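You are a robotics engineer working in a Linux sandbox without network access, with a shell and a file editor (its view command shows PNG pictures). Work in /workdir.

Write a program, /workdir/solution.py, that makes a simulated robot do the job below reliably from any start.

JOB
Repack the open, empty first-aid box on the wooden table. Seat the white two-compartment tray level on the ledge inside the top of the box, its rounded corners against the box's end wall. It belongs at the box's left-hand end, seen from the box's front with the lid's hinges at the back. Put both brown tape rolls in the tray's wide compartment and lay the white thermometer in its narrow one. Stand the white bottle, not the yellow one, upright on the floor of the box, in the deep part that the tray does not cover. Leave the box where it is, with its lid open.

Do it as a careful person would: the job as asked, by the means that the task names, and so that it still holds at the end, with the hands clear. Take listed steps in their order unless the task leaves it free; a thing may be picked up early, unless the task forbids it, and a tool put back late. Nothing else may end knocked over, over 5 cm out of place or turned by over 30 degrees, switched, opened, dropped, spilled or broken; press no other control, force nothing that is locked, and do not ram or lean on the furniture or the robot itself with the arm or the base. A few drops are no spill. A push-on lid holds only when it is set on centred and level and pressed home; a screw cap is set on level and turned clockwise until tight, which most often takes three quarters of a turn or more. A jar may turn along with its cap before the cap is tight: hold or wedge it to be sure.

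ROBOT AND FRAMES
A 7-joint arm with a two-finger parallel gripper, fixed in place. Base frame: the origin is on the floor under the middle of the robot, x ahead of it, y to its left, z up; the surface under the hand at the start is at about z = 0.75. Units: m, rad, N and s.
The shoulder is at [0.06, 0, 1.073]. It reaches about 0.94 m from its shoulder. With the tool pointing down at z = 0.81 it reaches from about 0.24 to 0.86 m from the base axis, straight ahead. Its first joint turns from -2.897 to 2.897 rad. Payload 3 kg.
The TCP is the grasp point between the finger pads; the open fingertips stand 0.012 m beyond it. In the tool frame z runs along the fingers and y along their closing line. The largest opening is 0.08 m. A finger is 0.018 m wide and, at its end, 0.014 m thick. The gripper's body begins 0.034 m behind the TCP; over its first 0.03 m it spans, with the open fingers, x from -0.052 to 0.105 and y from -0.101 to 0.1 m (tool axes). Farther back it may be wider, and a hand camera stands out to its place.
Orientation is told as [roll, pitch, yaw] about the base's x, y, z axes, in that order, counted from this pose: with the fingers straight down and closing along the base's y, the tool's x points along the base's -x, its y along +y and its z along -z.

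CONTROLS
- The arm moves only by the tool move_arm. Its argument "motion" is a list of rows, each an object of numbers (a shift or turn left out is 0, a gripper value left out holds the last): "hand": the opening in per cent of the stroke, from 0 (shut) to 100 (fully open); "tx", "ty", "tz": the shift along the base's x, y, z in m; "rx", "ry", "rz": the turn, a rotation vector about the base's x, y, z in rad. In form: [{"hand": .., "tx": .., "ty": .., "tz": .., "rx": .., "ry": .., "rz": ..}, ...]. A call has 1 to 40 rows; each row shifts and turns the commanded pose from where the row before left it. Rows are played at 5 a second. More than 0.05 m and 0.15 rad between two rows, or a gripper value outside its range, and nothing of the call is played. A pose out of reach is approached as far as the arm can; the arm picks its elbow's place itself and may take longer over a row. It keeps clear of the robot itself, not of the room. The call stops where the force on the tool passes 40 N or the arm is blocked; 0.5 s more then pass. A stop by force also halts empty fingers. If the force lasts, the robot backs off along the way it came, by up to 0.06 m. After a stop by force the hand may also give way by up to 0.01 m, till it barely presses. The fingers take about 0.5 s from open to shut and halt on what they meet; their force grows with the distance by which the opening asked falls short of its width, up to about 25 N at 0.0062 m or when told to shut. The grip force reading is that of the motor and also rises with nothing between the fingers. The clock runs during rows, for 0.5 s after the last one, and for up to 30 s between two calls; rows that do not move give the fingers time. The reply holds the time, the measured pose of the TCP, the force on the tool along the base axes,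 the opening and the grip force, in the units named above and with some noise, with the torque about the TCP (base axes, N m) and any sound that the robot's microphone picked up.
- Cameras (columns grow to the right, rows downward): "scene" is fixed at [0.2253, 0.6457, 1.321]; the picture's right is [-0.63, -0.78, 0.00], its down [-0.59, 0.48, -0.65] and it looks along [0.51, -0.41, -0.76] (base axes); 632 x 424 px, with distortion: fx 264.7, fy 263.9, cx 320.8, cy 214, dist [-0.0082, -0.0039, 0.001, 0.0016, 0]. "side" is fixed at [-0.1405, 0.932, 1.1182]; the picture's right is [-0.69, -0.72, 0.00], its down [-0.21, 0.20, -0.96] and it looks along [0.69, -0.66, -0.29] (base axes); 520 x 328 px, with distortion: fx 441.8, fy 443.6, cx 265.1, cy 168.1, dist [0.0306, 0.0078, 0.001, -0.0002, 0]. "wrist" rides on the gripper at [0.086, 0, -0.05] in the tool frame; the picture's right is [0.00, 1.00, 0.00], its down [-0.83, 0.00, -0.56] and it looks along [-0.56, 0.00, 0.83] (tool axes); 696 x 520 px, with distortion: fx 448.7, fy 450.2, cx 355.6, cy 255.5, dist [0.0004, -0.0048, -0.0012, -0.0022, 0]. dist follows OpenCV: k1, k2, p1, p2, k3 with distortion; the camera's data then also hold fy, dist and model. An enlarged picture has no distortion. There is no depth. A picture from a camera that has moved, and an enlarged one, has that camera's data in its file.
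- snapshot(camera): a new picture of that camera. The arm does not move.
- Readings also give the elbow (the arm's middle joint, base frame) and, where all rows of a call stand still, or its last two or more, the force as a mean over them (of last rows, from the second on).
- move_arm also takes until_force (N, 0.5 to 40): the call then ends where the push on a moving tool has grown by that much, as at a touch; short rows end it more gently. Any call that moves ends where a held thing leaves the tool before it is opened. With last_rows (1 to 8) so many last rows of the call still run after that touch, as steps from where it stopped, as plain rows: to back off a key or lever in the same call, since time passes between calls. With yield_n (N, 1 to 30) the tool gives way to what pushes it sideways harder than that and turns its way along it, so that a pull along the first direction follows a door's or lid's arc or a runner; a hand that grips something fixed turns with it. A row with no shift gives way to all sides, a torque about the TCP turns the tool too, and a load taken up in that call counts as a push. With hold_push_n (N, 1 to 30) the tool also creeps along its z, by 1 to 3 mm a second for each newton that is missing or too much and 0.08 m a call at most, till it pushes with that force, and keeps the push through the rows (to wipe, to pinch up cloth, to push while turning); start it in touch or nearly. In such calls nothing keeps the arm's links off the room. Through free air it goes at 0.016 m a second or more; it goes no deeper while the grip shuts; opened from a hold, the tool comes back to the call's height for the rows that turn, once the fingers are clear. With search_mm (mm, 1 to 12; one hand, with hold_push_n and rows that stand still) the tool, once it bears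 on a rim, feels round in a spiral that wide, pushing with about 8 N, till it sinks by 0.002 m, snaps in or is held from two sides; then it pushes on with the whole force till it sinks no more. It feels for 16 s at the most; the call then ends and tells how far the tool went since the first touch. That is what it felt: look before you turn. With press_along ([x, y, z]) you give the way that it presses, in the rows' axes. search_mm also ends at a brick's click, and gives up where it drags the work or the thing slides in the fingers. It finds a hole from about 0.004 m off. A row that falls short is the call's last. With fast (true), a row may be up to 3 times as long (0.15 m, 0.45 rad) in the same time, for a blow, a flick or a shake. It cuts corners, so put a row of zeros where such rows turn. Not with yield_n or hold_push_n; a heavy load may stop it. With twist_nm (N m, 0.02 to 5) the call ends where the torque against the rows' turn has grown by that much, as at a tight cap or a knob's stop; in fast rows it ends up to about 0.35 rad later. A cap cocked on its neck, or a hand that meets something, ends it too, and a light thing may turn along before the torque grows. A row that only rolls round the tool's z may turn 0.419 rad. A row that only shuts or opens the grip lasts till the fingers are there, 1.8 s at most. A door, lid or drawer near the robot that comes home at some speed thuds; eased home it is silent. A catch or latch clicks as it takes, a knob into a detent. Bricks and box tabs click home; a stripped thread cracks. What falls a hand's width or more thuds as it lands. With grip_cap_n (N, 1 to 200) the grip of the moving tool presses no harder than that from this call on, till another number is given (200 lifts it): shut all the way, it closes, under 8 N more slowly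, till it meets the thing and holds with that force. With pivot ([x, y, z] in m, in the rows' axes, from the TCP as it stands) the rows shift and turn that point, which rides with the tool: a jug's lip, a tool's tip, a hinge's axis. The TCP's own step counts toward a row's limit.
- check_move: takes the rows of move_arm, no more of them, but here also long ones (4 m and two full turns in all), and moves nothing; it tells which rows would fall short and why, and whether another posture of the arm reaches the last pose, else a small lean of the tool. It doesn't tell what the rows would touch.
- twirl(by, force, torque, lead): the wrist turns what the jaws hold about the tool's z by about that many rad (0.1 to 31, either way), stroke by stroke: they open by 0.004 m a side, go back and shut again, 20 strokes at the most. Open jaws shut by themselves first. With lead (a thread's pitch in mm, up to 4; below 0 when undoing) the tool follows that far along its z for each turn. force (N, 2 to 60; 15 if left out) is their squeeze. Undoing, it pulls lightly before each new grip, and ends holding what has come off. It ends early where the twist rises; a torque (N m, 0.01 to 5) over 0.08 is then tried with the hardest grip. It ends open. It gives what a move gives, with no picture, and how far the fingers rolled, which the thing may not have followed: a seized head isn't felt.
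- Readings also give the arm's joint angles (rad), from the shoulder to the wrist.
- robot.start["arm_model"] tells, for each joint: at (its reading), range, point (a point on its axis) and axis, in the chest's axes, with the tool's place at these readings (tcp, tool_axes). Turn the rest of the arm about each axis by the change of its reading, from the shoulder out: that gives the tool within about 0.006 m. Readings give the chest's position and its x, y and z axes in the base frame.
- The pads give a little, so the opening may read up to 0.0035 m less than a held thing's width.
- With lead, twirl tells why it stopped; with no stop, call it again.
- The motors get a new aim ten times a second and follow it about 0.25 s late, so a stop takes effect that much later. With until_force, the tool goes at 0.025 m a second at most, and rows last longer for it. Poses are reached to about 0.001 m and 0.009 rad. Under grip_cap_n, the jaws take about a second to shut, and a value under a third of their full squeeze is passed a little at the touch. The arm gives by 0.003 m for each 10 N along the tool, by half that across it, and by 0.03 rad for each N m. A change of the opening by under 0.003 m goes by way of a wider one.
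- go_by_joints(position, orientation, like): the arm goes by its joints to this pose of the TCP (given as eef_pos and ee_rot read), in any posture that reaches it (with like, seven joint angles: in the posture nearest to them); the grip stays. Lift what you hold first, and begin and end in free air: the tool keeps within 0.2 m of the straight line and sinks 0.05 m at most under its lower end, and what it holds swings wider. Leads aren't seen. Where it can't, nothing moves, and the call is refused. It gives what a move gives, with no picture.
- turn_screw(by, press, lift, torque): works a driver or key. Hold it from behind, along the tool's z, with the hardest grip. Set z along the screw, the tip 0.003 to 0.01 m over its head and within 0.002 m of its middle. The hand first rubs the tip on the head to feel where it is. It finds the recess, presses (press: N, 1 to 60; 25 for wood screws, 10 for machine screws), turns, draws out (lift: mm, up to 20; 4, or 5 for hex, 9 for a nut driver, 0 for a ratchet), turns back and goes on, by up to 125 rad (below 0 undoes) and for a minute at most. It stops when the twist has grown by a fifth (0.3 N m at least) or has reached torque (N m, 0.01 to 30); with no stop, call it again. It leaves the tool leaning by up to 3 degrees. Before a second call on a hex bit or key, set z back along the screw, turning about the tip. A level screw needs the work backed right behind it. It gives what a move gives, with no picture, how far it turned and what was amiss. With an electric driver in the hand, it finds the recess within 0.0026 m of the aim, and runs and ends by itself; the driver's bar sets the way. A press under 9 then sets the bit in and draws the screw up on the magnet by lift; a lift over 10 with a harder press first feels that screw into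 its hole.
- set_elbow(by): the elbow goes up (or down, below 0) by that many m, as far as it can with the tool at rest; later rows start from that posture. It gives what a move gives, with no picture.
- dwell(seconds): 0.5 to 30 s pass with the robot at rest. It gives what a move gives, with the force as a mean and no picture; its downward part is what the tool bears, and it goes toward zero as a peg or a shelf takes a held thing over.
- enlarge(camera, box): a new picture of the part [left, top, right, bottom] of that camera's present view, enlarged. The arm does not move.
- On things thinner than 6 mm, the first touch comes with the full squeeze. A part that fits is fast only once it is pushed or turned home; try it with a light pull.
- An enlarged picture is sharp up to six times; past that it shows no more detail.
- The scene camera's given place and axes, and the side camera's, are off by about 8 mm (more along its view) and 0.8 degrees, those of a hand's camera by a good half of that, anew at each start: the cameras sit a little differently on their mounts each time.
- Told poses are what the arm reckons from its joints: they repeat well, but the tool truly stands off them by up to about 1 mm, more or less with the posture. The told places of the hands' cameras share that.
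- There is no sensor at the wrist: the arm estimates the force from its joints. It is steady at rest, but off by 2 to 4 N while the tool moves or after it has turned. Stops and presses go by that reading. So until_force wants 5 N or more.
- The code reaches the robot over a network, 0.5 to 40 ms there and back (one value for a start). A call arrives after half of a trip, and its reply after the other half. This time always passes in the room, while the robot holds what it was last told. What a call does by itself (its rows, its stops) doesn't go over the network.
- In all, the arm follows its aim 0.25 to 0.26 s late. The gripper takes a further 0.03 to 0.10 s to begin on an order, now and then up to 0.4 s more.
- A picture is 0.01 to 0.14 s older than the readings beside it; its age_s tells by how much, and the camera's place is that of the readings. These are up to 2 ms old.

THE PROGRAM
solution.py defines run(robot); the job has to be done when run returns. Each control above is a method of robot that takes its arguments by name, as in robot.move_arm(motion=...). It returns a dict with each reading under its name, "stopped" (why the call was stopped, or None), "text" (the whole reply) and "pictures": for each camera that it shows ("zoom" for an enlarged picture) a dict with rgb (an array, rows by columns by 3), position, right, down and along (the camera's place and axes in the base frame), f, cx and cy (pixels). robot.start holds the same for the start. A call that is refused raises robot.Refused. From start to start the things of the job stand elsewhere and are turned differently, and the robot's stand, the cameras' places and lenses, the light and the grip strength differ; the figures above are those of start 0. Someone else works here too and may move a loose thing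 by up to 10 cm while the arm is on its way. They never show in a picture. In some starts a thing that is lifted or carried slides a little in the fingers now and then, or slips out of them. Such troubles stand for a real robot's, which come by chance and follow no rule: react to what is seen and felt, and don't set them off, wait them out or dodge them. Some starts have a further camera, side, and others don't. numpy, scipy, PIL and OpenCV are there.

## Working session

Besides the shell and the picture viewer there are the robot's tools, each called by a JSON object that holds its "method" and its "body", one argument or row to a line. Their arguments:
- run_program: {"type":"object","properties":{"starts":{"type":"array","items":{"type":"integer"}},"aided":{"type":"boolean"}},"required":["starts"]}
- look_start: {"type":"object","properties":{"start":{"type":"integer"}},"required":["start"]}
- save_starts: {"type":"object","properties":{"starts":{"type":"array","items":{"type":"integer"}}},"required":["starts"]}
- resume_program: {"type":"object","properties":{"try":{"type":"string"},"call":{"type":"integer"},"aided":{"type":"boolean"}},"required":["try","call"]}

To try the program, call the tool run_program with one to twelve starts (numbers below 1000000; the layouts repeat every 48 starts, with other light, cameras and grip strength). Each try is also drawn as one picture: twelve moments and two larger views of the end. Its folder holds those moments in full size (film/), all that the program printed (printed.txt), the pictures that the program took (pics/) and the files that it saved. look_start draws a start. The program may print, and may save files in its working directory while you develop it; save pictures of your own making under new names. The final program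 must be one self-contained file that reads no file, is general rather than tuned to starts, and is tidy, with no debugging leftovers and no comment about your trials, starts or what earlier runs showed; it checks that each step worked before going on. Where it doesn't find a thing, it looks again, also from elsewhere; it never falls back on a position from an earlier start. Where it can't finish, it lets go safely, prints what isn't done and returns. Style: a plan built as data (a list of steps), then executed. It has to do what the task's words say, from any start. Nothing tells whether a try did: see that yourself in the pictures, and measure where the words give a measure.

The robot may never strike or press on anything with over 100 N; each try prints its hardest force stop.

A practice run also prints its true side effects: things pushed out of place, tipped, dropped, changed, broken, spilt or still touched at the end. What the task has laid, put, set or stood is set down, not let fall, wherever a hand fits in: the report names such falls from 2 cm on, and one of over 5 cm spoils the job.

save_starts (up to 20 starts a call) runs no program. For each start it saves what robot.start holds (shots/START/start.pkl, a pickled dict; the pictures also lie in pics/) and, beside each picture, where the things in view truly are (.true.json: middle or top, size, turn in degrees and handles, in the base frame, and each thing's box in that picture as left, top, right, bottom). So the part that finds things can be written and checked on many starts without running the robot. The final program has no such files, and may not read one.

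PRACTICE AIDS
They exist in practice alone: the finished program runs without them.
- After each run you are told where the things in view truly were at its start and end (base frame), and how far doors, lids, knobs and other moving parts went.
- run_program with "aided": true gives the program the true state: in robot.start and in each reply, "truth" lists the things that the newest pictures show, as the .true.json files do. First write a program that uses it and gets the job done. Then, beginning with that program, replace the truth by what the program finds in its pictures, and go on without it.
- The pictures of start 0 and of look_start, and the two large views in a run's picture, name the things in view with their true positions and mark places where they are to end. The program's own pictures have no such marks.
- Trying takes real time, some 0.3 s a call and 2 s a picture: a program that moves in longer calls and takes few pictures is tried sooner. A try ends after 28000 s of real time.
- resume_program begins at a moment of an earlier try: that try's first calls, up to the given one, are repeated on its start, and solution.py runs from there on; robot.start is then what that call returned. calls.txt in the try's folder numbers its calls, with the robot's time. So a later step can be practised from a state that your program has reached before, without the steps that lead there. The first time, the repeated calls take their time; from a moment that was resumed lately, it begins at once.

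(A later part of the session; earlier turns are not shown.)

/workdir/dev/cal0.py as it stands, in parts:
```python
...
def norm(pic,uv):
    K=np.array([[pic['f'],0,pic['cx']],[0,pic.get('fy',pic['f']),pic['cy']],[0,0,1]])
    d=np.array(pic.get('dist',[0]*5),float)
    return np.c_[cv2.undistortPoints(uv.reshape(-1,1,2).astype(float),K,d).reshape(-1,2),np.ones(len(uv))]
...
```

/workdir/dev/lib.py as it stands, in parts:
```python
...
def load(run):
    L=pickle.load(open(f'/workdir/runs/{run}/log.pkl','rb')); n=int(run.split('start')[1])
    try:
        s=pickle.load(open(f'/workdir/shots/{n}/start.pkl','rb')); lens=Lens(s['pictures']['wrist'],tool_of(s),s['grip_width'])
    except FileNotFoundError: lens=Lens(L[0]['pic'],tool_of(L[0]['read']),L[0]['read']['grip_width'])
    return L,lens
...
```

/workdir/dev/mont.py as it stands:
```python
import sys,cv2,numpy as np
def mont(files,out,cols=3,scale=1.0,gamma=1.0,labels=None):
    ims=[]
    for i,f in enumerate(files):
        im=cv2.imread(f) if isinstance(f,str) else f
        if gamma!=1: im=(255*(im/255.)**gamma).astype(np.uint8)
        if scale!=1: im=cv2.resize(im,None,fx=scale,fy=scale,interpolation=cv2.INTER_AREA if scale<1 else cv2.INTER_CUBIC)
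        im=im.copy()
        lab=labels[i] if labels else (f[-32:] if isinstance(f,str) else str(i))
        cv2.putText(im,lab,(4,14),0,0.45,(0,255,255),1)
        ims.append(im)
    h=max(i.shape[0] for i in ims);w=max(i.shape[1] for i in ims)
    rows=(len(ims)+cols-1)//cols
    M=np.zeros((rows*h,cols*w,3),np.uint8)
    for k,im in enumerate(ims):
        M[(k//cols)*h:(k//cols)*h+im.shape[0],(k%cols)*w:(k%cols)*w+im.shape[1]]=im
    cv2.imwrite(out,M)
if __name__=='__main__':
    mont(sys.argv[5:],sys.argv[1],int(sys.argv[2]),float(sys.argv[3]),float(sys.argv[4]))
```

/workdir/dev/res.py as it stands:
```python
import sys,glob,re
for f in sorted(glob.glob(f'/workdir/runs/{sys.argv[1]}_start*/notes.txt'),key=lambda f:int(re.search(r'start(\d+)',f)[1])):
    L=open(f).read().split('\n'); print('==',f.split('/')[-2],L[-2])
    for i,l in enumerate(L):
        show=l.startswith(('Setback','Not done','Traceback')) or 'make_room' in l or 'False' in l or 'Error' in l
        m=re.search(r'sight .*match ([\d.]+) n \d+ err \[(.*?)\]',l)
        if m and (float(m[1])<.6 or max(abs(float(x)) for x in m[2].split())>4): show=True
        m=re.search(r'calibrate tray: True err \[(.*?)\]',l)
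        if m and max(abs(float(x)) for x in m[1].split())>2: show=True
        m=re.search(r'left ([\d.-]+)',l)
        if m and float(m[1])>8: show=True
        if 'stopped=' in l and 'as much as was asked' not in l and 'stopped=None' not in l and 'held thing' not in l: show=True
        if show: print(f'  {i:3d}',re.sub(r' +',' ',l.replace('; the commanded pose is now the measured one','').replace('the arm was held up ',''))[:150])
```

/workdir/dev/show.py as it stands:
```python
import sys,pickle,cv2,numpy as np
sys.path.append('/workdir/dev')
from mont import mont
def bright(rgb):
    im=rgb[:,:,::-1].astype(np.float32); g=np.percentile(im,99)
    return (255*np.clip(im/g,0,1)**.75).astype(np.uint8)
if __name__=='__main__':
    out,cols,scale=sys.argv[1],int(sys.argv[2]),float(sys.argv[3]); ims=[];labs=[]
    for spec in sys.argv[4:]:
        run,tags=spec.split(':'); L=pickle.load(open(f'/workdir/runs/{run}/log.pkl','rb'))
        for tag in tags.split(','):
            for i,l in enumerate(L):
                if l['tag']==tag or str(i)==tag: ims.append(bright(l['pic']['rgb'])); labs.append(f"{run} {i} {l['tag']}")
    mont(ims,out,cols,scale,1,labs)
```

```bash
cd /workdir && python3 dev/res.py 023; echo; grep -n "" runs/023_start22/notes.txt | sed -n '55,175p' | cut -c1-190
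```

```text
== 023_start8 cpu 52 rss 259
   24  41 75s p12 make_room tray
   33 Setback: the tray has moved.
  112  155 259s p33 sight thermometer thermometer: True match 0.74 n 1 err [ 4.1 0.2 -0.5] yaw 0.5 tilt 0/0
  128 Setback: (stopped in row 2: the held thing left the tool).
  150  201 324s p41 sight thermometer thermometer: True match 0.74 n 2 err [ 4.1 0.5 -0.5] yaw 0.6 tilt 0/0
== 023_start22 cpu 81 rss 286
   22  37 62s p11 make_room tray
   37  66 118s p16 sight_askew tray tray: True askew False match [0.98, 0.97] err [-0.1 1. 0.5] yaw -0.4 tilt 0/0
   54 Setback: (stopped in row 15: the held thing left the tool).
   56  90 162s p22 sight_askew tray tray: False 
   62  114 207s p29 sight_askew tray tray: True askew False match [0.92, 0.9] err [-0. 0.3 0.5] yaw -0.6 tilt 0/0
  139 Setback: (stopped in row 17: the held thing left the tool).
  158  246 401s p50 sight tray tray: True match 0.67 n 4 err [ 0. 12.9 -0.5] yaw -0.3 tilt 0/0
  161  246 401s p50 sight thermometer thermometer: False 
  164  249 405s p51 sight thermometer thermometer: True match 0.80 n 1 err [-1.3 2.2 11.5] yaw -3.4 tilt 0/164
  166  249 405s p51 make_room thermometer
  169 Setback: no grip on the thermometer.
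  171  249 405s p51 make_room thermometer
  174 Setback: no grip on the thermometer.
  176  249 405s p51 make_room thermometer
  179 Setback: no grip on the thermometer.
  181  249 405s p51 make_room thermometer
  184 Setback: no grip on the thermometer.
  186  249 405s p51 make_room thermometer
  189 Setback: no grip on the thermometer.
  191  249 405s p51 make_room thermometer
  194 Setback: no grip on the thermometer.
  196  249 405s p51 make_room thermometer
  199 Setback: no grip on the thermometer.
  201  249 405s p51 make_room thermometer
  204 Setback: no grip on the thermometer.
  220  275 454s p55 sight tray tray: True match 0.58 n 5 err [ 0.1 10.4 -0.5] yaw -0.3 tilt 0/0
  223  275 454s p55 sight thermometer thermometer: True match 0.72 n 2 err [-3.6 1.5 11.5] yaw -1.8 tilt 0/164
  227  275 454s p55 make_room tray
  229 Setback: no grip on the tray.
  231  275 454s p55 make_room tray
  233 Setback: no grip on the tray.
  235  275 454s p55 make_room tray
  237 Setback: no grip on the tray.
  239  275 454s p55 make_room tray
  241 Setback: no grip on the tray.
  243  275 454s p55 make_room tray
  245 Setback: no grip on the tray.
  247  275 454s p55 make_room tray
  249 Setback: no grip on the tray.
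  251  275 454s p55 make_room tray
  253 Setback: no grip on the tray.
  255  275 454s p55 make_room tray
  257 Setback: no grip on the tray.
  259  275 454s p55 make_room tray
  261 Setback: no grip on the tray.
  263  275 454s p55 make_room tray
  265 Setback: no grip on the tray.
  267  275 454s p55 make_room tray
  269 Setback: no grip on the tray.
  271  275 454s p55 make_room tray
  273 Setback: no grip on the tray.
  274 Not done: seat the tray at the box's left end; lay the thermometer in the narrow compartment.
== 023_start26 cpu 24 rss 221
   77  107 185s p22 make_room thermometer
   87 Setback: the thermometer has moved.
  108  144 232s p29 sight thermometer thermometer: True match 0.95 n 1 err [-4.9 -0.7 -0.5] yaw -0.1 tilt 0/0
  128  171 280s p33 sight thermometer thermometer: True match 0.80 n 2 err [-5. -0.8 -0.5] yaw -0.1 tilt 0/0
== 023_start27 cpu 41 rss 242
   94 Setback: (stopped in row 5: the held thing left the tool).
  111 Setback: (stopped in row 12: the held thing left the tool).
  147 Setback: (stopped in row 4: the held thing left the tool).
  170  226 360s p45 sight thermometer thermometer: True match 0.70 n 2 err [ 5.4 0.2 -0.5] yaw 0.6 tilt 0/0
== 023_start28 cpu 36 rss 222
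   89 Setback: the thermometer has moved.
== 023_start29 cpu 37 rss 230
== 023_start31 cpu 36 rss 232
== 023_start32 cpu 31 rss 214
== 023_start33 cpu 46 rss 265
   20  32 58s p10 make_room tray
   36  60 118s p15 sight_askew tray tray: True askew False match [0.98, 0.98] err [-0.4 0.5 0.5] yaw 0.1 tilt 0/0
== 023_start34 cpu 36 rss 233
== 023_start35 cpu 43 rss 268
   23  37 70s p11 make_room tray
   39  63 121s p16 sight_askew tray tray: True askew False match [0.98, 0.98] err [-0.8 -1. 0.5] yaw 0.4 tilt 0/0
== 023_start51 cpu 40 rss 226
   80  115 197s p24 make_room thermometer
  106 Setback: the thermometer has moved.
  147  196 313s p39 sight thermometer thermometer: True match 0.79 n 1 err [ 4.9 0.2 -0.5] yaw -0.5 tilt 0/0

55:Setback: the arm was held up (stopped in row 15: the held thing left the tool; the commanded pose is now the measured one).
56:  84   153s p20 search tray
57:  90   162s p22  sight_askew tray tray: False 
58:  90   162s p22  survey 
59:   [call 98 t=180.6] stopped=None force=[0.4, 3.2, -2.4] ['out of reach, approached as far as the arm can: row 1']
60:   [call 102 t=187.5] stopped=None force=[3.7, -4.4, 0.3] ['out of reach, approached as far as the arm can: row 1']
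61:   [call 106 t=191.7] stopped=None force=[1.8, -5.1, 1.4] ['out of reach, approached as far as the arm can: row 1']
62: 108   193s p27  candidates tray: [(0.65, [61, 22]), (0.31, [61, -22])]
63: 114   207s p29  sight_askew tray tray: True askew False match [0.92, 0.9] err [-0.   0.3  0.5] yaw -0.6 tilt 0/0
64: 114   207s p29 best_move tray: grip [19.  0. 24.] z [ 0.  0. -1.] goal [77.8 24.3 81.4]
65: 114   207s p29 look_into_box 
66: 117   221s p30  sight box box: True match 0.75 n 4 err [-0.3  0.6  0. ] yaw -0.2 tilt 0/None
67: 117   221s p30 approach tray
68: 117   221s p30  best_move tray: grip [19.  0. 24.] z [ 0.  0. -1.] goal [77.8 24.3 81.4]
69: 120   224s p31  sight tray tray: True match 0.83 n 3 err [-0.1  0.3  0.5] yaw -0.6 tilt 0/0
70: 120   224s p31  best_move tray: grip [19.  0. 24.] z [ 0.  0. -1.] goal [77.8 24.3 81.4]
71: 120   224s p31 take tray
72: 126   229s p32    unmoved? match 0.69/0.50 shift 0.5 n 155 err [-0.1  0.3  0.5] yaw -0.6 tilt 0/0
73: 128   233s p32  feel_down : left -0.2 w 21.8
74: 130   234s p33    unmoved? match 0.86/0.41 shift 0.6 n 11 err [-0.1  0.3  0.5] yaw -0.6 tilt 0/0
75: 131   235s p33  way_out : [-10.   0.   0.]
76: 132   237s p33 set_down tray
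77:   [call 138 t=245.3] stopped=stopped in row 10: the force on the tool changed by as much as was asked; the commanded pose now lies on the row's line, as far along as the tool got force=[
78:   [call 140 t=247.0] stopped=stopped in row 2: the force on the tool changed by as much as was asked; the commanded pose now lies on the row's line, as far along as the tool got force=[0
79: 140   247s p33  feel_down : left 6.0 w 2.2
80:   [call 142 t=249.4] stopped=stopped in row 2: the force on the tool changed by as much as was asked; the commanded pose now lies on the row's line, as far along as the tool got force=[-
81:   [call 144 t=251.3] stopped=stopped in row 2: the force on the tool changed by as much as was asked; the commanded pose now lies on the row's line, as far along as the tool got force=[-
82: 144   251s p33  feel_down : left 6.2 w 2.2
83: 144   251s p33 let_go tray
84: 146   254s p33 look_into_box 
85: 149   256s p34  sight box box: True match 0.82 n 1 err [-0.2  0.4  0. ] yaw -0.1 tilt 0/None
86: 149   256s p34  sight tray tray: True match 0.76 n 1 err [ 0.   0.6 -0.5] yaw -0.4 tilt 0/0
87: 149   256s p34   seat off [-0.2  0.1  0. ] yaw 0.7
88: 149   256s p34 best_move roll: grip [ 0.  0. 23.] z [ 0.  0. -1.] goal [79.6 26.7 81.7]
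89: 149   256s p34 approach first roll
90: 149   256s p34  best_move roll: grip [ 0.  0. 23.] z [ 0.  0. -1.] goal [79.6 26.7 81.7]
91: 152   263s p35  sight first roll roll: True match 0.98 n 1 err [0.3 0.6 0.5] tilt 0/0
92: 152   263s p35  best_move roll: grip [ 0.  0. 23.] z [ 0.  0. -1.] goal [79.6 26.7 81.7]
93: 152   263s p35 take roll
94: 158   268s p36    unmoved? match 0.87/0.59 shift 0.6 n 145 err [0.3 0.6 0.5] tilt 0/0
95: 160   272s p36  feel_down : left 0.1 w 54.0
96: 162   273s p37    unmoved? match 0.78/0.49 shift 0.9 n 134 err [0.3 0.6 0.5] tilt 0/0
97: 163   274s p37  way_out : [0. 0. 0.]
98: 164   276s p37 set_down roll
99: 170   286s p37  feel_down : left 2.6 w 34.3
100: 170   286s p37 let_go roll
101: 172   289s p37 look_into_box 
102: 175   294s p38  sight box box: True match 0.82 n 2 err [-0.3  0.4  0. ] yaw -0.1 tilt 0/None
103: 175   294s p38  sight tray tray: True match 0.80 n 2 err [-0.2  0.4 -0.5] yaw -0.3 tilt 0/0
104: 175   294s p38  sight first roll roll: True match 0.96 n 1 err [ 0.4  0.7 -0.5] tilt 0/0
105: 175   294s p38   seat off [-0.4 -0.   0. ] yaw 0.7
106: 175   294s p38 best_move roll: grip [ 0.  0. 23.] z [ 0.  0. -1.] goal [74.2 26.6 81.7]
107: 175   294s p38 approach second roll
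108: 175   294s p38  best_move roll: grip [ 0.  0. 23.] z [ 0.  0. -1.] goal [74.2 26.6 81.7]
109: 178   300s p39  sight second roll roll: True match 0.92 n 1 err [0.5 0.3 0.5] tilt 0/0
110: 178   300s p39  best_move roll: grip [ 0.  0. 23.] z [ 0.  0. -1.] goal [74.2 26.6 81.7]
111: 178   300s p39 take roll
112: 183   304s p40    unmoved? match 0.83/0.55 shift 0.4 n 145 err [0.5 0.3 0.5] tilt 0/0
113: 185   308s p40  feel_down : left 0.7 w 54.0
114: 187   309s p41    unmoved? match 0.73/0.46 shift 0.3 n 137 err [0.5 0.3 0.5] tilt 0/0
115: 188   311s p41  way_out : [0. 0. 0.]
116: 189   312s p41 set_down roll
117:   [call 194 t=323.6] stopped=stopped in row 10: the force on the tool changed by as much as was asked; the commanded pose now lies on the row's line, as far along as the tool got force=
118: 194   324s p41  feel_down : left 2.8 w 34.0
119: 194   324s p41 let_go roll
120: 196   326s p41 look_into_box 
121: 199   334s p42  sight box box: True match 0.81 n 3 err [-0.3  0.3  0. ] yaw -0.1 tilt 0/None
122: 199   334s p42  sight tray tray: True match 0.81 n 3 err [-0.3  0.4 -0.5] yaw -0.4 tilt 0/0
123: 199   334s p42  sight first roll roll: True match 0.97 n 1 err [ 0.6  0.8 -0.5] tilt 0/0
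124: 199   334s p42  sight second roll roll: True match 0.95 n 1 err [-0.8 -0.6 -0.5] tilt 0/0
125: 199   334s p42   seat off [-0.5 -0.   0. ] yaw 0.7
126: 199   334s p42 best_move thermometer: grip [-52.    0.   15.1] z [ 0.3 -0.  -1. ] goal [77.9 20.5 83.6]
127: 199   334s p42 approach thermometer
128: 199   334s p42  best_move thermometer: grip [-52.    0.   15.1] z [ 0.3 -0.  -1. ] goal [77.9 20.5 83.6]
129: 202   339s p43  sight thermometer thermometer: True match 0.98 n 2 err [ 0.2 -0.2  0.5] yaw -0.5 tilt 0/0
130: 202   339s p43  best_move thermometer: grip [-52.    0.   15.1] z [ 0.3 -0.  -1. ] goal [77.9 20.5 83.6]
131: 202   339s p43 take thermometer
132: 208   344s p44    unmoved? match 0.97/0.59 shift 0.5 n 136 err [ 0.2 -0.2  0.5] yaw -0.5 tilt 0/0
133: 210   347s p44  feel_down : left 0.1 w 36.3
134: 212   348s p45    unmoved? match 0.95/0.49 shift 1.7 n 175 err [ 0.2 -0.2  0.5] yaw -0.5 tilt 0/0
135: 213   350s p45  way_out : [0. 0. 0.]
136: 214   351s p45 set_down thermometer
137:   [call 215 t=355.2] stopped=stopped in row 17: the held thing left the tool; the commanded pose is now the measured one force=[-3.1, 7.8, -2.9] []
138: 215   355s p45 put_back thermometer
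139: 215   355s p45 let_go thermometer
140:Setback: the arm was held up (stopped in row 17: the held thing left the tool; the commanded pose is now the measured one).
141: 217   358s p45 search thermometer
142: 220   360s p46  sight thermometer thermometer: True match 0.97 n 1 err [-0.9 -1.4  0.5] yaw 0.0 tilt 0/0
143: 220   360s p46 best_move thermometer: grip [-52.    0.   15.1] z [ 0.3 -0.  -1. ] goal [77.9 20.5 83.6]
144: 220   360s p46 approach thermometer
145: 220   360s p46  best_move thermometer: grip [-52.    0.   15.1] z [ 0.3 -0.  -1. ] goal [77.9 20.5 83.6]
146: 223   364s p47  sight thermometer thermometer: True match 0.98 n 2 err [-0.3 -0.8  0.5] yaw -0.4 tilt 0/0
147: 223   364s p47  best_move thermometer: grip [-52.    0.   15.1] z [ 0.3 -0.  -1. ] goal [77.9 20.5 83.6]
148: 223   364s p47 take thermometer
149: 228   368s p48    unmoved? match 0.96/0.59 shift 0.3 n 136 err [-0.3 -0.8  0.5] yaw -0.4 tilt 0/0
150: 230   371s p48  feel_down : left -0.1 w 35.6
151: 232   372s p49    unmoved? match 0.96/0.49 shift 1.3 n 178 err [-0.3 -0.8  0.5] yaw -0.4 tilt 0/0
152: 233   374s p49  way_out : [0. 0. 0.]
153: 234   375s p49 set_down thermometer
154:   [call 236 t=383.1] stopped=None force=[-0.1, 8.9, -2.7] ['out of reach, approached as far as the arm can: row 1']
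155: 241   389s p49  feel_down : left 1.4 w 18.9
156: 241   389s p49 let_go thermometer
157: 243   392s p49 look_into_box 
158: 246   401s p50  sight box box: True match 0.82 n 1 err [0.2 1.1 0. ] yaw -0.0 tilt 0/None
159: 246   401s p50  sight tray tray: True match 0.67 n 4 err [ 0.  12.9 -0.5] yaw -0.3 tilt 0/0
160: 246   401s p50  sight first roll roll: True match 0.96 n 1 err [ 0.1  1.2 -0.5] tilt 0/0
161: 246   401s p50  sight second roll roll: True match 0.96 n 1 err [-0.6  0.  -0.5] tilt 0/0
162: 246   401s p50  sight thermometer thermometer: False 
163: 246   401s p50   seat off [-0.8 11.8 -0. ] yaw 0.7
164: 246   401s p50 search thermometer
165: 249   405s p51  sight thermometer thermometer: True match 0.80 n 1 err [-1.3  2.2 11.5] yaw -3.4 tilt 0/164
166: 249   405s p51 best_move thermometer: None
167: 249   405s p51 make_room thermometer
168: 249   405s p51  best_move thermometer: None
169: 249   405s p51  best_move thermometer: None
170:Setback: no grip on the thermometer.
171: 249   405s p51 best_move thermometer: None
172: 249   405s p51 make_room thermometer
173: 249   405s p51  best_move thermometer: None
174: 249   405s p51  best_move thermometer: None
175:Setback: no grip on the thermometer.
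```

View /workdir/runs/023_start22/film.png

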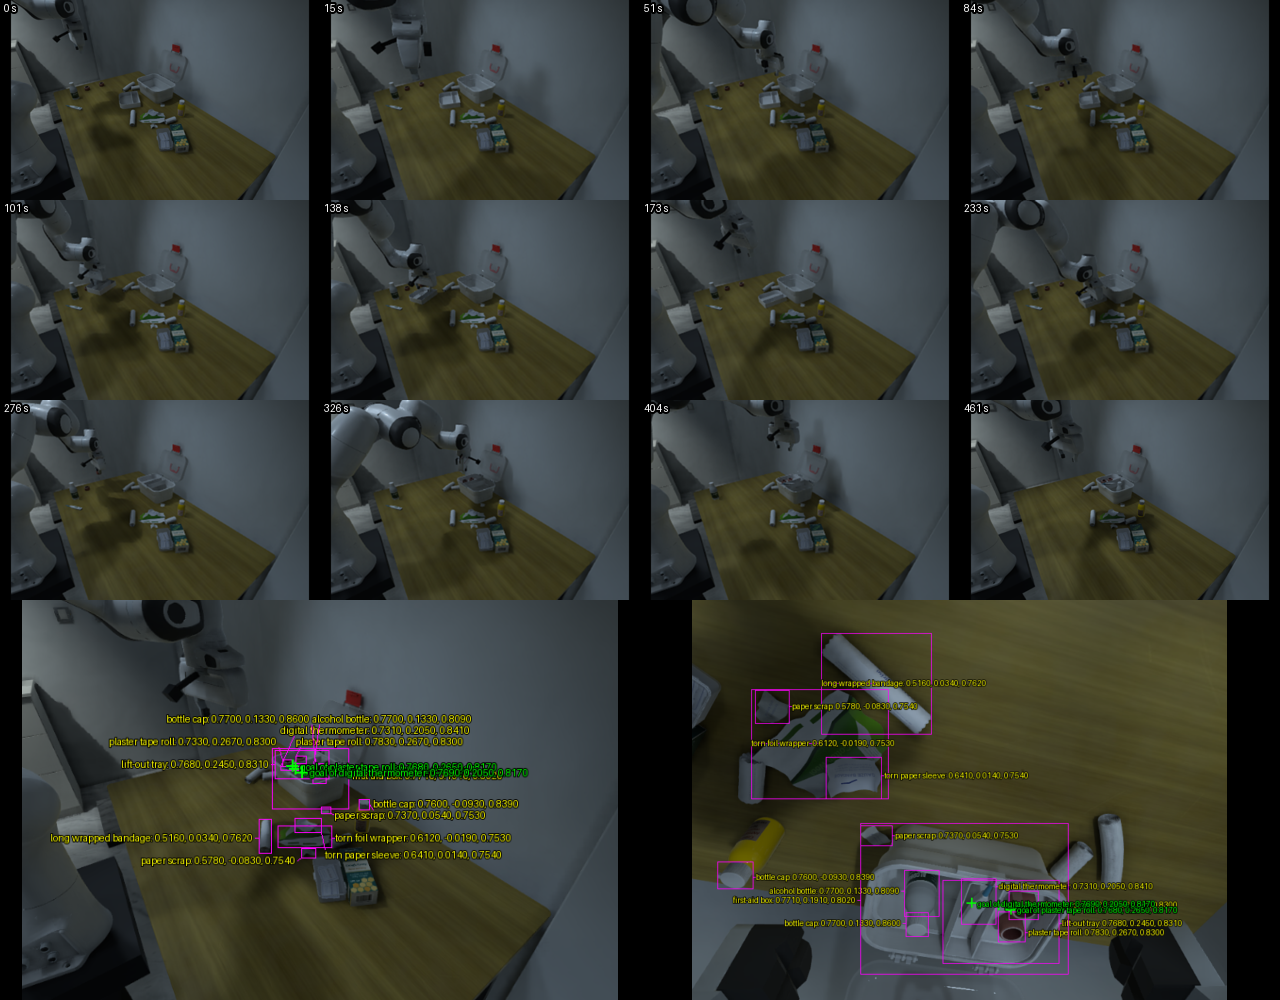

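```bash
cd /workdir && cat dev/spy.py; sed -n 228,250p runs/023_start22/calls.txt | cut -c1-260; ls runs/023_start22 runs/023_start22/film
```

```text
import pickle, time
import numpy as np
from scipy.spatial.transform import Rotation as Rot

KIND = {'lift-out tray': ('tray', .0165), 'plaster tape roll': ('roll', .0125), 'digital thermometer': ('thermometer', .0055),
        'alcohol bottle': ('bottle', .0565)}


def true_poses(truth):
    """list of (kind, pose4x4, raw)"""
    if isinstance(truth, dict):
        truth = truth['things']
    out = []
    for t in truth or []:
        T = np.eye(4)
        if t['name'] in KIND:
            k, h = KIND[t['name']]
            T[:3, :3] = Rot.from_euler('z', t.get('yaw', 0), degrees=True).as_matrix()
            T[:3, 3] = np.array(t['centre']) - [0, 0, h]
            out.append((k, T, t))
        elif t['name'] == 'first-aid box ledge':
            T[:3, :3] = Rot.from_euler('z', t['yaw'], degrees=True).as_matrix()
            T[:3, 3] = np.array(t['top']) + T[:3, 0] * .055 - [0, 0, .064]
            out.append(('box', T, t))
    return out


class Spy:
    """logs calls, pictures and truth"""

    def __init__(s, robot):
        s.r = robot; s.start = robot.start; s.Refused = robot.Refused
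        s.log = []; s.tag = ''; s.read = robot.start; s.truth = robot.start.get('truth'); s.calls = 0
        s.moves = []

    def __getattr__(s, name):
        f = getattr(s.r, name)

        def call(**k):
            r = f(**k); s.calls += 1
            if r.get('truth'): s.truth = r['truth']
            if 'eef_pos' in r:
                s.read = r
                s.moves.append(dict(call=s.calls, tag=s.tag, name=name, read={a: b for a, b in r.items() if a not in ('pictures',)}))
                if r.get('stopped') or 'sound' in r['text'].lower() or 'out of reach' in r['text']:
                    print(f'   [call {s.calls} t={r["t"]:.1f}] stopped={r.get("stopped")} force={r["contact_force"]}',
                          [l for l in r['text'].split('\n') if 'sound' in l.lower() or 'reach' in l or 'heard' in l])
            for cam, p in (r.get('pictures') or {}).items():
                s.log.append(dict(tag=s.tag, call=s.calls, cam=cam, pic=p, truth=r.get('truth'),
                                  read={a: b for a, b in s.read.items() if a not in ('pictures', 'truth', 'text')}))
            return r
        return call

    def save(s):
        pickle.dump(s.log, open('log.pkl', 'wb'))
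        pickle.dump(s.moves, open('moves.pkl', 'wb'))
228 367.7 s snapshot
229 368.7 s move_arm
230 371.2 s move_arm
231 372.3 s dwell
232 372.3 s snapshot
233 373.5 s move_arm
234 375.1 s move_arm
235 381.6 s move_arm
236 383.1 s set_elbow
237 384.1 s move_arm
238 384.8 s move_arm
239 385.6 s move_arm
240 386.3 s move_arm
241 388.8 s move_arm
242 390.6 s move_arm
243 391.9 s move_arm
244 399.6 s move_arm
245 400.6 s dwell
246 400.6 s snapshot
247 404.0 s move_arm
248 405.0 s dwell
249 405.1 s snapshot
250 420.9 s move_arm
runs/023_start22:
calls.txt
film
film.png
log.pkl
moves.pkl
notes.txt
pics
printed.txt
solution.py

runs/023_start22/film:
00_0s.png
01_15s.png
02_51s.png
03_84s.png
04_101s.png
05_138s.png
06_173s.png
07_233s.png
08_276s.png
09_326s.png
10_404s.png
11_461s.png
```

```bash
cd /workdir && python3 dev/show.py view/a.png 3 0.6 023_start22:47,48,49,50,51,55
```

```text
(no output)
```

View /workdir/view/a.png

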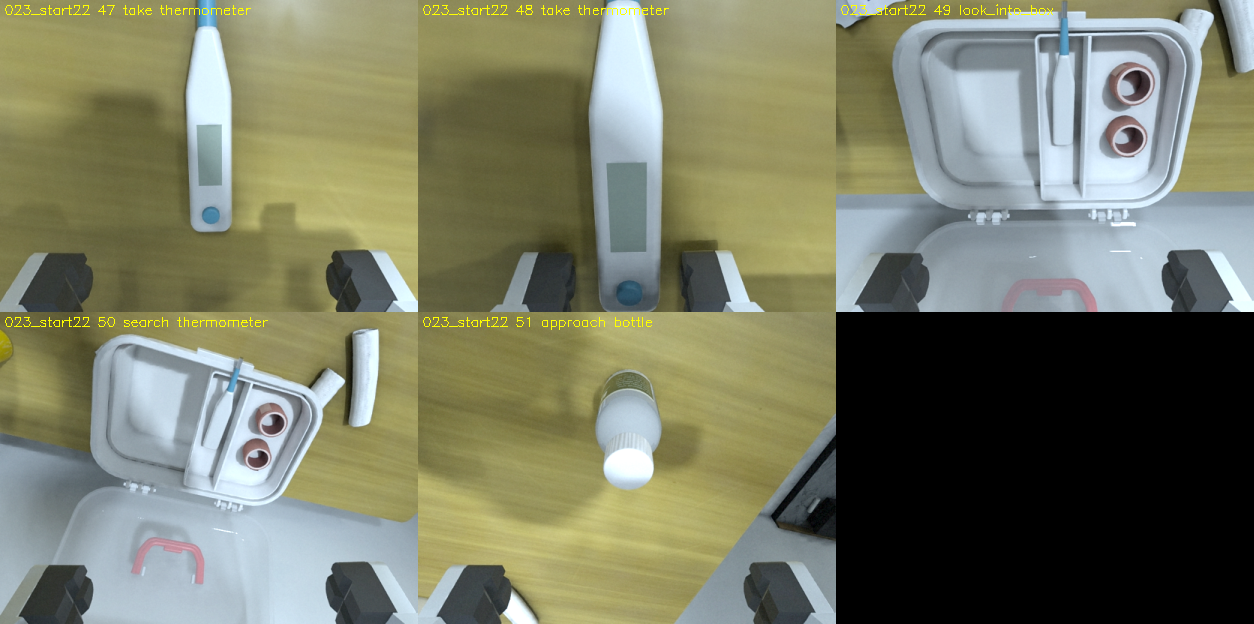

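```bash
cd /workdir && python3 - <<'PYEOF'
import pickle,numpy as np
np.set_printoptions(suppress=True,precision=3,linewidth=200)
M=pickle.load(open('runs/023_start22/moves.pkl','rb'))
for m in M:
    if 229<=m['call']<=248:
        r=m['read']; print(m['call'],m['tag'],m['name'],np.array(r['eef_pos']),np.array(r['ee_rot']),'w',r['grip_width'],'F',r['contact_force'],'q',np.array(r['joint angles']),'elb',r['elbow'])
        tr=r.get('truth')
        if tr:
            tr=tr['things'] if isinstance(tr,dict) else tr
            print('     ',[(t['name'],t.get('centre',t.get('top')),t.get('tilt')) for t in tr if t['name'] in('digital thermometer','first-aid box ledge')])
PYEOF
```

```text
229 take thermometer move_arm [0.409 0.297 0.81 ] [0.005 0.262 0.146] w 0.0356 F [-4.6, 3.4, 0.1] q [ 0.236  0.368  0.414  2.372 -0.028  0.66   0.52 ] elb [0.2311, 0.075, 1.341]
      [('first-aid box ledge', [0.778, 0.246, 0.814], None), ('digital thermometer', [0.357, 0.289, 0.755], 0)]
230 take thermometer move_arm [0.408 0.297 0.765] [0.005 0.262 0.148] w 0.0356 F [1.7, 1.2, -0.9] q [ 0.274  0.489  0.363  2.347 -0.086  0.567  0.55 ] elb [0.2609, 0.0869, 1.316]
      [('first-aid box ledge', [0.778, 0.246, 0.814], None), ('digital thermometer', [0.357, 0.289, 0.755], 0)]
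231 take thermometer dwell [0.408 0.297 0.765] [0.005 0.262 0.146] w 0.0356 F [2.1, 1.0, -0.9] q [ 0.274  0.489  0.365  2.349 -0.086  0.567  0.55 ] elb [0.2601, 0.087, 1.316]
      [('first-aid box ledge', [0.778, 0.246, 0.814], None), ('digital thermometer', [0.357, 0.289, 0.755], 0)]
233 take thermometer move_arm [0.408 0.297 0.765] [0.005 0.262 0.146] w 0.0189 F [1.8, 0.8, -1.0] q [ 0.274  0.489  0.365  2.347 -0.086  0.567  0.548] elb [0.261, 0.0871, 1.316]
      [('first-aid box ledge', [0.778, 0.246, 0.814], None), ('digital thermometer', [0.357, 0.289, 0.756], 1)]
234 take thermometer move_arm [0.408 0.297 0.865] [0.005 0.262 0.146] w 0.0186 F [2.8, -0.1, -2.7] q [0.209 0.22  0.454 2.382 0.052 0.787 0.476] elb [0.1911, 0.0651, 1.365]
      [('first-aid box ledge', [0.778, 0.246, 0.814], None), ('digital thermometer', [0.365, 0.292, 0.821], 31)]
235 set_down thermometer move_arm [0.735 0.203 0.937] [ 0.004 -0.108 -3.138] w 0.0188 F [-1.8, 6.6, -1.7] q [-0.148  0.78   0.606  1.379 -0.407  1.222 -2.648] elb [0.3341, 0.006, 1.2501]
      [('first-aid box ledge', [0.778, 0.246, 0.814], None), ('digital thermometer', [0.696, 0.203, 0.879], 117)]
236 set_down thermometer set_elbow [0.735 0.205 0.938] [ 0.004 -0.103 -3.129] w 0.0188 F [-0.1, 8.9, -2.7] q [ 0.239  0.681  0.065  1.398 -0.016  1.162 -2.855] elb [0.314, 0.0679, 1.267]
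      [('first-aid box ledge', [0.778, 0.246, 0.814], None), ('digital thermometer', [0.696, 0.204, 0.879], 117)]
237 set_down thermometer move_arm [0.737 0.203 0.916] [-0.001 -0.112 -3.129] w 0.0188 F [0.8, 8.4, 0.6] q [ 0.232  0.716  0.07   1.396 -0.016  1.136 -2.859] elb [0.321, 0.068, 1.2569]
      [('first-aid box ledge', [0.766, 0.246, 0.825], None), ('digital thermometer', [0.685, 0.202, 0.867], 132)]
238 set_down thermometer move_arm [0.735 0.204 0.913] [-0.002 -0.098 -3.138] w 0.0188 F [-0.2, 8.2, -2.2] q [ 0.234  0.707  0.07   1.422 -0.017  1.107 -2.848] elb [0.319, 0.0681, 1.26]
      [('first-aid box ledge', [0.768, 0.246, 0.814], None), ('digital thermometer', [0.683, 0.204, 0.865], 133)]
239 set_down thermometer move_arm [0.736 0.204 0.913] [ 0.   -0.11 -3.13] w 0.0188 F [-0.4, 8.2, -2.3] q [ 0.234  0.716  0.072  1.405 -0.019  1.127 -2.855] elb [0.3207, 0.068, 1.258]
      [('first-aid box ledge', [0.768, 0.246, 0.814], None), ('digital thermometer', [0.683, 0.203, 0.866], 134)]
240 set_down thermometer move_arm [0.735 0.205 0.914] [ 0.005 -0.103 -3.129] w 0.0188 F [-0.2, 7.6, -2.4] q [ 0.236  0.71   0.07   1.412 -0.024  1.122 -2.852] elb [0.3201, 0.068, 1.259]
      [('first-aid box ledge', [0.768, 0.246, 0.814], None), ('digital thermometer', [0.683, 0.203, 0.867], 134)]
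241 set_down thermometer move_arm [0.736 0.205 0.868] [ 0.004 -0.106 -3.13 ] w 0.0189 F [-0.8, 0.7, 4.2] q [ 0.232  0.78   0.075  1.415 -0.031  1.052 -2.848] elb [0.3322, 0.07, 1.2401]
      [('first-aid box ledge', [0.768, 0.246, 0.814], None), ('digital thermometer', [0.668, 0.203, 0.853], 169)]
242 let_go thermometer move_arm [0.736 0.205 0.868] [ 0.004 -0.106 -3.13 ] w 0.0269 F [-1.0, 0.5, 1.2] q [ 0.232  0.778  0.075  1.419 -0.031  1.051 -2.848] elb [0.3322, 0.07, 1.2401]
      [('first-aid box ledge', [0.768, 0.246, 0.814], None), ('digital thermometer', [0.731, 0.205, 0.841], 164)]
243 let_go thermometer move_arm [0.735 0.204 0.938] [ 0.004 -0.105 -3.13 ] w 0.0269 F [0.5, 0.6, 0.4] q [ 0.22   0.682  0.091  1.398 -0.035  1.164 -2.845] elb [0.3149, 0.0648, 1.2661]
      [('first-aid box ledge', [0.768, 0.246, 0.814], None), ('digital thermometer', [0.731, 0.205, 0.841], 164)]
244 look_into_box  move_arm [0.762 0.191 1.025] [-0.002  0.176  0.   ] w 0.0798 F [2.9, -8.1, 0.3] q [ 0.391  0.806 -0.25   0.967  0.213  1.56   0.18 ] elb [0.33, 0.0892, 1.2341]
      [('first-aid box ledge', [0.768, 0.246, 0.814], None), ('digital thermometer', [0.731, 0.205, 0.841], 164)]
245 look_into_box  dwell [0.761 0.191 1.024] [-0.002  0.176  0.   ] w 0.0798 F [3.0, -8.8, 0.6] q [ 0.393  0.805 -0.25   0.972  0.213  1.557  0.18 ] elb [0.329, 0.0891, 1.2349]
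      [('first-aid box ledge', [0.768, 0.246, 0.814], None), ('digital thermometer', [0.731, 0.205, 0.841], 164)]
247 search thermometer move_arm [0.697 0.18  1.089] [0.002 0.002 0.284] w 0.0798 F [2.8, -5.9, -0.2] q [ 0.487  0.351 -0.25   1.562  0.091  1.243 -0.063] elb [0.232, 0.0681, 1.342]
      [('first-aid box ledge', [0.768, 0.246, 0.814], None), ('digital thermometer', [0.731, 0.205, 0.841], 164)]
248 search thermometer dwell [0.697 0.18  1.09 ] [ 0.002 -0.002  0.285] w 0.0798 F [1.9, -5.6, 0.1] q [ 0.485  0.349 -0.25   1.559  0.093  1.244 -0.065] elb [0.2319, 0.0679, 1.3431]
      [('first-aid box ledge', [0.768, 0.246, 0.814], None), ('digital thermometer', [0.731, 0.205, 0.841], 164)]
```

```bash
cd /workdir && cat > dev/t22.py <<'PYEOF'
import pickle,numpy as np,glob,re,sys
np.set_printoptions(suppress=True,precision=1,linewidth=200)
for f in sorted(glob.glob('/workdir/runs/*/moves.pkl')):
    M=pickle.load(open(f,'rb')); out=[];prev=None
    for m in M:
        r=m['read']; tr=r.get('truth')
        if not tr or 'thermometer' not in m['tag'] or not m['tag'].startswith(('take','set_down')): continue
        tr=tr['things'] if isinstance(tr,dict) else tr
        t=[t for t in tr if t['name']=='digital thermometer']
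        if not t or r['grip_width']>.022 or r['grip_width']<.005: continue
        t=t[0]; d=np.array(t['centre'])-r['eef_pos']
        lean=np.degrees(np.hypot(*r['ee_rot'][:2]))
        out.append(f"{m['tag'][0]}{t.get('tilt')}/{lean:.0f}/{np.linalg.norm(d)*1000:.0f}")
        g=r['gripper_force']
    if out:
        o=[out[0]]+[b for a,b in zip(out,out[1:]) if a!=b]
        print(f.split('/')[-2],f'{g:.0f}N',' '.join(o)[:200])
PYEOF
python3 dev/t22.py
```

```text
010_start0 25N t0/8/51 t0/0/52 t0/8/51 s24/13/51 s24/13/50 s23/12/51 s24/13/51 s20/13/50
011_start1 21N t0/8/52 s21/13/52 s20/13/51
011_start13 36N t0/8/52 s21/29/53 s21/29/52 s21/29/53
011_start15 31N t0/8/52 t0/8/53 s21/13/53 s21/13/52 s21/12/53 s21/13/53 s21/13/52
011_start19 22N t0/0/12 s21/21/12 s21/21/13 s21/21/12
011_start2 35N t0/8/53 s21/29/53 s21/29/52 s21/29/53 s21/29/52 s20/28/53
011_start23 37N t0/0/53 t0/0/52 s27/21/49 s26/21/50 s27/21/50 s26/21/50 s22/21/49 s23/21/49 s22/21/49
011_start30 38N t0/8/52 s21/29/52 s21/29/53
011_start8 21N t0/1/52 t1/1/52 s21/21/52 s21/21/51 s21/21/52 s21/21/48
013_start3 28N t0/0/12 s18/18/13 s18/18/12 s18/18/13
016_start10 30N t0/8/53 s21/13/52 s21/13/53 s21/13/52 s20/13/52
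016_start11 24N t0/0/52 s21/21/52 s20/21/51
016_start14 39N t0/8/51 t0/8/52 s21/29/52
016_start16 41N t0/8/51 s21/30/51 s21/29/51
016_start17 28N t0/0/52 t0/0/51 s21/21/52 s21/21/51 s21/21/52 s21/21/51
016_start19 22N t0/8/13 t0/8/14 s0/8/13 s0/8/14 s0/8/13 s0/8/14 t0/8/53 s21/29/53 s21/29/52 s20/29/52
016_start51 45N t0/0/13 t0/0/14 s0/0/13 s0/0/14 s1/0/13 s0/0/14 s0/0/13 t0/0/41 t0/0/42 s21/21/41 s21/21/42 s21/21/41
016_start6 39N t0/0/51 s24/21/49 s22/21/49
016_start7 44N t0/0/53 s21/21/52 s21/21/53 s21/21/52 s20/21/52
016_start9 37N t0/8/52 t0/8/51 s21/13/50 s21/13/51 s21/13/50 s20/13/51
022_start28 40N t0/8/40 t91/0/46 t90/0/45 t91/0/45 t90/0/45 t91/0/46 t91/0/45 t90/0/45 t90/0/46
022_start31 26N t0/0/52 s21/21/51 s21/21/52 s22/21/52 s21/21/52 s20/20/51
022_start32 39N t0/8/54 t0/8/53 s21/29/53 s22/29/53 s21/29/53
023_start22 40N t0/15/53 t1/15/53 t31/15/61 s117/6/70 s132/6/71 s133/6/71 s134/6/71 s169/6/70
023_start26 30N t0/15/53 s18/0/51
023_start27 20N t0/0/53 t0/0/51 t0/0/53 t0/0/52 s21/21/52 s21/21/53 s20/21/53
023_start28 40N t1/0/51 t1/0/52 s21/21/52
023_start29 26N t0/0/51 s21/21/51 s21/21/52
023_start31 26N t0/0/52 t0/0/51 s21/21/52 s20/21/52
023_start32 38N t0/8/52 s21/29/52 s21/29/53
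023_start33 35N t0/8/51 s21/29/52 s21/29/51 s21/29/52
023_start34 31N t0/0/53 s24/21/52 s21/21/52
023_start35 35N t0/8/53 s21/29/53 s21/28/53
023_start51 45N t0/0/13 t0/0/14 s0/0/14 t0/0/53 t0/0/52 s21/21/53 s20/21/52
023_start8 21N t0/0/51 s25/21/51 s21/20/49
```

```bash
cd /workdir && cat dev/slips.py; python3 dev/slips.py; cat dev/slides.py; python3 dev/slides.py | tail -60
```

```text
import pickle,glob,sys,numpy as np
for f in sorted(sum((glob.glob(f'/workdir/runs/{a}*/moves.pkl') for a in sys.argv[1:]),[])):
    M=pickle.load(open(f,'rb')); g=None; n=0
    for a,m in zip(M,M[1:]):
        r=m['read']
        if r['gripper_force']>15 and a['read']['gripper_force']<10: g=r; n+=1; w=r['grip_width']; kind=m['tag']
        elif g is not None and a['read']['gripper_force']>15:
            d=np.subtract(r['eef_pos'],g['eef_pos'])
            if r['stopped'] and 'held thing' in r['stopped']: print(f.split('/')[-2],kind,'lift#',n,'OUT dt %.1f'%(r['t']-g['t']),'dz %.0f'%(d[2]*1000),'dxy %.0f'%(np.hypot(*d[:2])*1000),np.round(r['eef_pos'],2),r['stopped'][11:18])
            elif r['gripper_force']>15 and abs(r['grip_width']-w)>.00035: print(f.split('/')[-2],kind,'lift#',n,'  width %.1f->%.1f'%(w*1000,r['grip_width']*1000),'dt %.1f'%(r['t']-g['t'])); w=r['grip_width']
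import sys,re,numpy as np
for f in sys.argv[1:]:
    last=None
    for l in open(f):
        m=re.match(r'\s+(\w+) (\w+)\s+t=\s*([\d.]+) w=\s*([\d.]+) rel=\[(.*?)\] yaw-tool=(\S+) tilt=(\S+) z=\[(.*?)\]',l)
        if not m: continue
        n,ph,t,w,rel,yaw,tilt,z=m.groups(); rel=np.array(rel.split(),float); cur=(n,ph,float(w),rel,float(yaw),float(tilt),z)
        if last and ph in('lifted','midway','over','rim','low','set') and (np.abs(rel-last[3]).max()>1.7 or abs(cur[4]-last[4])>1.5 or (n!='thermometer' and abs(cur[5]-last[5])>1)):
            print(f[5:16],n,last[1],'->',ph,'t',t,'d',(rel-last[3]).round(1),'dyaw',round(cur[4]-last[4],1),'tilt',last[5],cur[5],'w',last[2],w,'z',z)
        if last and ph=='released' and n!='thermometer' and np.abs(rel-last[3]).max()>1.7: print(f[5:16],n,'RELEASE',(rel-last[3]).round(1),tilt)
        if last and ph=='shut' and np.abs(rel-last[3]).max()>2.5: print(f[5:16],n,'SHUT',(rel-last[3]).round(1),tilt)
        last=cur
```

```bash
cd /workdir && python3 dev/slips.py 010 011 013 014 015 016 023 | cut -c1-150
```

```text
010_start0 take thermometer lift# 4 OUT dt 4.5 dz 138 dxy 287 [0.52 0.38 0.9 ] row 13:
010_start0 take thermometer lift# 5 OUT dt 4.2 dz 126 dxy 122 [0.51 0.39 0.89] row 11:
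011_start1 take roll lift# 3   width 35.2->34.8 dt 4.6
011_start1 take thermometer lift# 4   width 19.2->0.0 dt 1.5
011_start1 take thermometer lift# 4 OUT dt 2.2 dz 99 dxy 1 [0.3  0.46 0.86] row 1: 
011_start13 take roll lift# 5   width 34.7->34.3 dt 5.5
011_start15 take thermometer lift# 4 OUT dt 6.3 dz 146 dxy 204 [0.59 0.28 0.91] row 22:
013_start3 take tray lift# 1 OUT dt 2.1 dz 122 dxy 0 [0.59 0.22 0.9 ] row 7: 
016_start6 take tray lift# 1   width 2.4->2.0 dt 1.9
016_start6 take roll lift# 3   width 34.7->34.0 dt 1.5
016_start6 take bottle lift# 5 OUT dt 8.1 dz 128 dxy 522 [0.8  0.18 0.98] row 18:
023_start22 take tray lift# 2 OUT dt 5.4 dz 144 dxy 327 [0.77 0.22 0.92] row 15:
023_start22 take roll lift# 5   width 34.9->34.0 dt 7.3
023_start22 take thermometer lift# 6 OUT dt 5.5 dz 132 dxy 149 [0.45 0.29 0.9 ] row 17:
023_start27 take roll lift# 2   width 35.0->34.6 dt 9.6
023_start27 take thermometer lift# 4 OUT dt 1.9 dz 101 dxy 0 [ 0.62 -0.46  0.86] row 5: 
023_start27 take thermometer lift# 5 OUT dt 4.5 dz 139 dxy 263 [ 0.37 -0.51  0.9 ] row 12:
023_start27 take bottle lift# 7 OUT dt 1.8 dz 80 dxy 0 [ 0.26 -0.26  0.94] row 4: 
023_start8 take roll lift# 3   width 34.7->34.3 dt 1.6
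023_start8 take bottle lift# 5   width 25.3->0.0 dt 1.3
023_start8 take bottle lift# 5 OUT dt 2.2 dz 80 dxy 7 [0.37 0.25 0.94] row 2: 
```

```bash
cd /workdir && cat dev/t12.py dev/lib.py dev/ed.py dev/t20.py; ls shots | tr '\n' ' '
```

```text
from lib import *
import json
class R: pass
def world(n):
    r=R(); r.start=pickle.load(open(f'/workdir/shots/{n}/start.pkl','rb')); arm=Arm(r); things={}
    seen=[]
    for f in glob.glob(f'/workdir/shots/{n}/pics/*.true.json'):
        for k,T,_ in true_poses(json.load(open(f))):
            if not any(k==a and apart(T,B)<.005 for a,B in seen): seen.append((k,T))
    for k,T in seen:
        T[2,3]=.75
        things[k if k!='roll' else 'second roll' if 'first roll' in things else 'first roll']=Thing(k,T,[1])
    return arm,things
def packed(things):
    things['tray'].pose=things['box'].pose@pose(SEAT_X,0,BOX_LEDGE)
    for k,y in (('first roll',.018),('second roll',-.036)): things[k]=Thing('roll',things['tray'].pose@pose(WIDE_X,y,TRAY_FLOOR),[1])
if __name__=='__main__':
  for n in (3,19):
    arm,things=world(n); packed(things); th=things['thermometer']; room=Room([t for t in things.values() if t is not th],Table())
    G=thermometer_grips(); goals=thermometer_goals(things,th)
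    _,c1=best_ends(arm,room,Choices(th.pose[None],np.zeros(1)),G.poses,G.opening,.1)
    e,c2=best_ends(arm,room,goals,G.poses,G.release,.07)
    print(n,th.middle,np.degrees(heading(th.pose)))
    for g,a,b,E in zip(G.poses[:28],c1,c2,e): print('  ',g[0,3],g[0,0].round(),np.degrees(np.arcsin(g[0,2])).round(),a.round(1),b.round(1),E[2,3].round(3),np.degrees([heading(E),tilt(E)]).round(),arm.slack((th.pose@g)[None]))
import glob,sys,pickle,time
sys.path.append('/workdir/dev')
exec(''.join(open(f).read() for f in sorted(glob.glob('/workdir/src/[0-9]*.py'))))
from spy import true_poses
from mont import mont
from show import bright
np.set_printoptions(suppress=True,precision=1,linewidth=200)
def tool_of(read):
    r=pose(*read['eef_pos'],*read['ee_rot'][::-1]); r[:3,:3]=r[:3,:3]@TOOL_DOWN; return r
def load(run):
    L=pickle.load(open(f'/workdir/runs/{run}/log.pkl','rb')); n=int(run.split('start')[1])
    try:
        s=pickle.load(open(f'/workdir/shots/{n}/start.pkl','rb')); lens=Lens(s['pictures']['wrist'],tool_of(s),s['grip_width'])
    except FileNotFoundError: lens=Lens(L[0]['pic'],tool_of(L[0]['read']),L[0]['read']['grip_width'])
    return L,lens
def view_of(l,lens): return View(l['pic'],lens,l['read']['grip_width'])
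def truths(l,kind): return [T for k,T,r in true_poses(l['truth']) if k==kind]
def drawn(l,v,things,others=(),scale=1,plain=False):
    im=np.ascontiguousarray(bright(l['pic']['rgb']))
    im[~v.free]=im[~v.free]//2+np.array([60,0,0],np.uint8)
    if scale!=1: im=cv2.resize(im,None,fx=scale,fy=scale,interpolation=cv2.INTER_CUBIC)
    for t in things:
        e=Edges(v,t,others,plain); o,f=e.offsets(3); f=f>.008; u=(v.project(e.points)+.5)*scale-.5
        for a,good in zip(u,f&(abs(o)<1.5)): cv2.circle(im,(int(a[0]*16),int(a[1]*16)),16,(0,255,0) if good else (0,0,255),-1,cv2.LINE_AA,4)
    return im
def err(t,T):
    d=inverse(T)@t.pose; return np.r_[d[:3,3]*1000, np.degrees(heading(d))]
s=cur=None
def edit(path):
    global s,cur
    cur='/workdir/src/'+path; s=open(cur).read()
def rep(a,b):
    global s
    assert s.count(a)==1,(cur,a,s.count(a))
    s=s.replace(a,b); open(cur,'w').write(s)
def between(a,b,new):
    global s
    i=s.index(a); j=len(s) if b is None else s.index(b,i)
    s=s[:i]+new+s[j:]; open(cur,'w').write(s)
from t14 import *
from t12 import world
for run,idx in (('022_start26',(13,14)),('022_start13',(15,16)),('022_start27',(16,17)),('022_start2',(15,16)),('022_start29',(15,16)),('022_start34',(17,18)),('018_start28',(14,15)),('018_start35',(14,15)),('018_start31',(22,23))):
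    L,lens=load(run); lens_for(run,L,lens); views=[view_of(L[i],lens) for i in idx]
    r=[r for k,T,r in true_poses(L[idx[0]]['truth']) if k=='tray'][0]
    B=[T for l in L[:idx[1]+1] for T in truths(l,'box')][-1]; box=Thing('box',B); out=[]; best=(0,)
    for seed,(turn,h) in enumerate(product((.2,3.3),(.02,.075))):
        guess=pose(*(np.array(r['centre'])[:2]+[.04,.02]),.75+h,rad(r['yaw'])+turn); t0=time.time()
        t=find_askew(views,Thing('tray',guess),[box]); m=min(Edges(v,t,[box]).match() for v in views)
        out.append(f"{np.linalg.norm(t.middle-r['centre'])*1000:.1f} {m:.2f}")
        if m>best[0]: best=(m,t)
    arm,things=world(int(run.split('start')[1])); things['tray']=t=best[1]; things['box']=box
    room=Room([x for x in things.values() if x is not t],Table())
    mv=best_move(arm,room,t,grips_on(t),seat_goals(things,t)); G=grips_on(t,True)
    _,c1=best_ends(arm,room,Choices(t.pose[None],np.zeros(1)),G.poses,G.opening,.13)
    print(run,' | '.join(out),'%.1fs'%(time.time()-t0),None if mv is None else (mv.grip[:3,3]*1000,mv.grip[:3,2]),sorted({tuple((g[:2,3]*1000).round().astype(int).tolist()) for g in G.poses[np.isfinite(c1)]})[:7])
0 1 10 11 12 13 14 15 16 17 18 19 2 20 21 22 23 24 25 26 27 28 29 3 30 31 32 33 34 35 4 5 6 7 8 9 
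```

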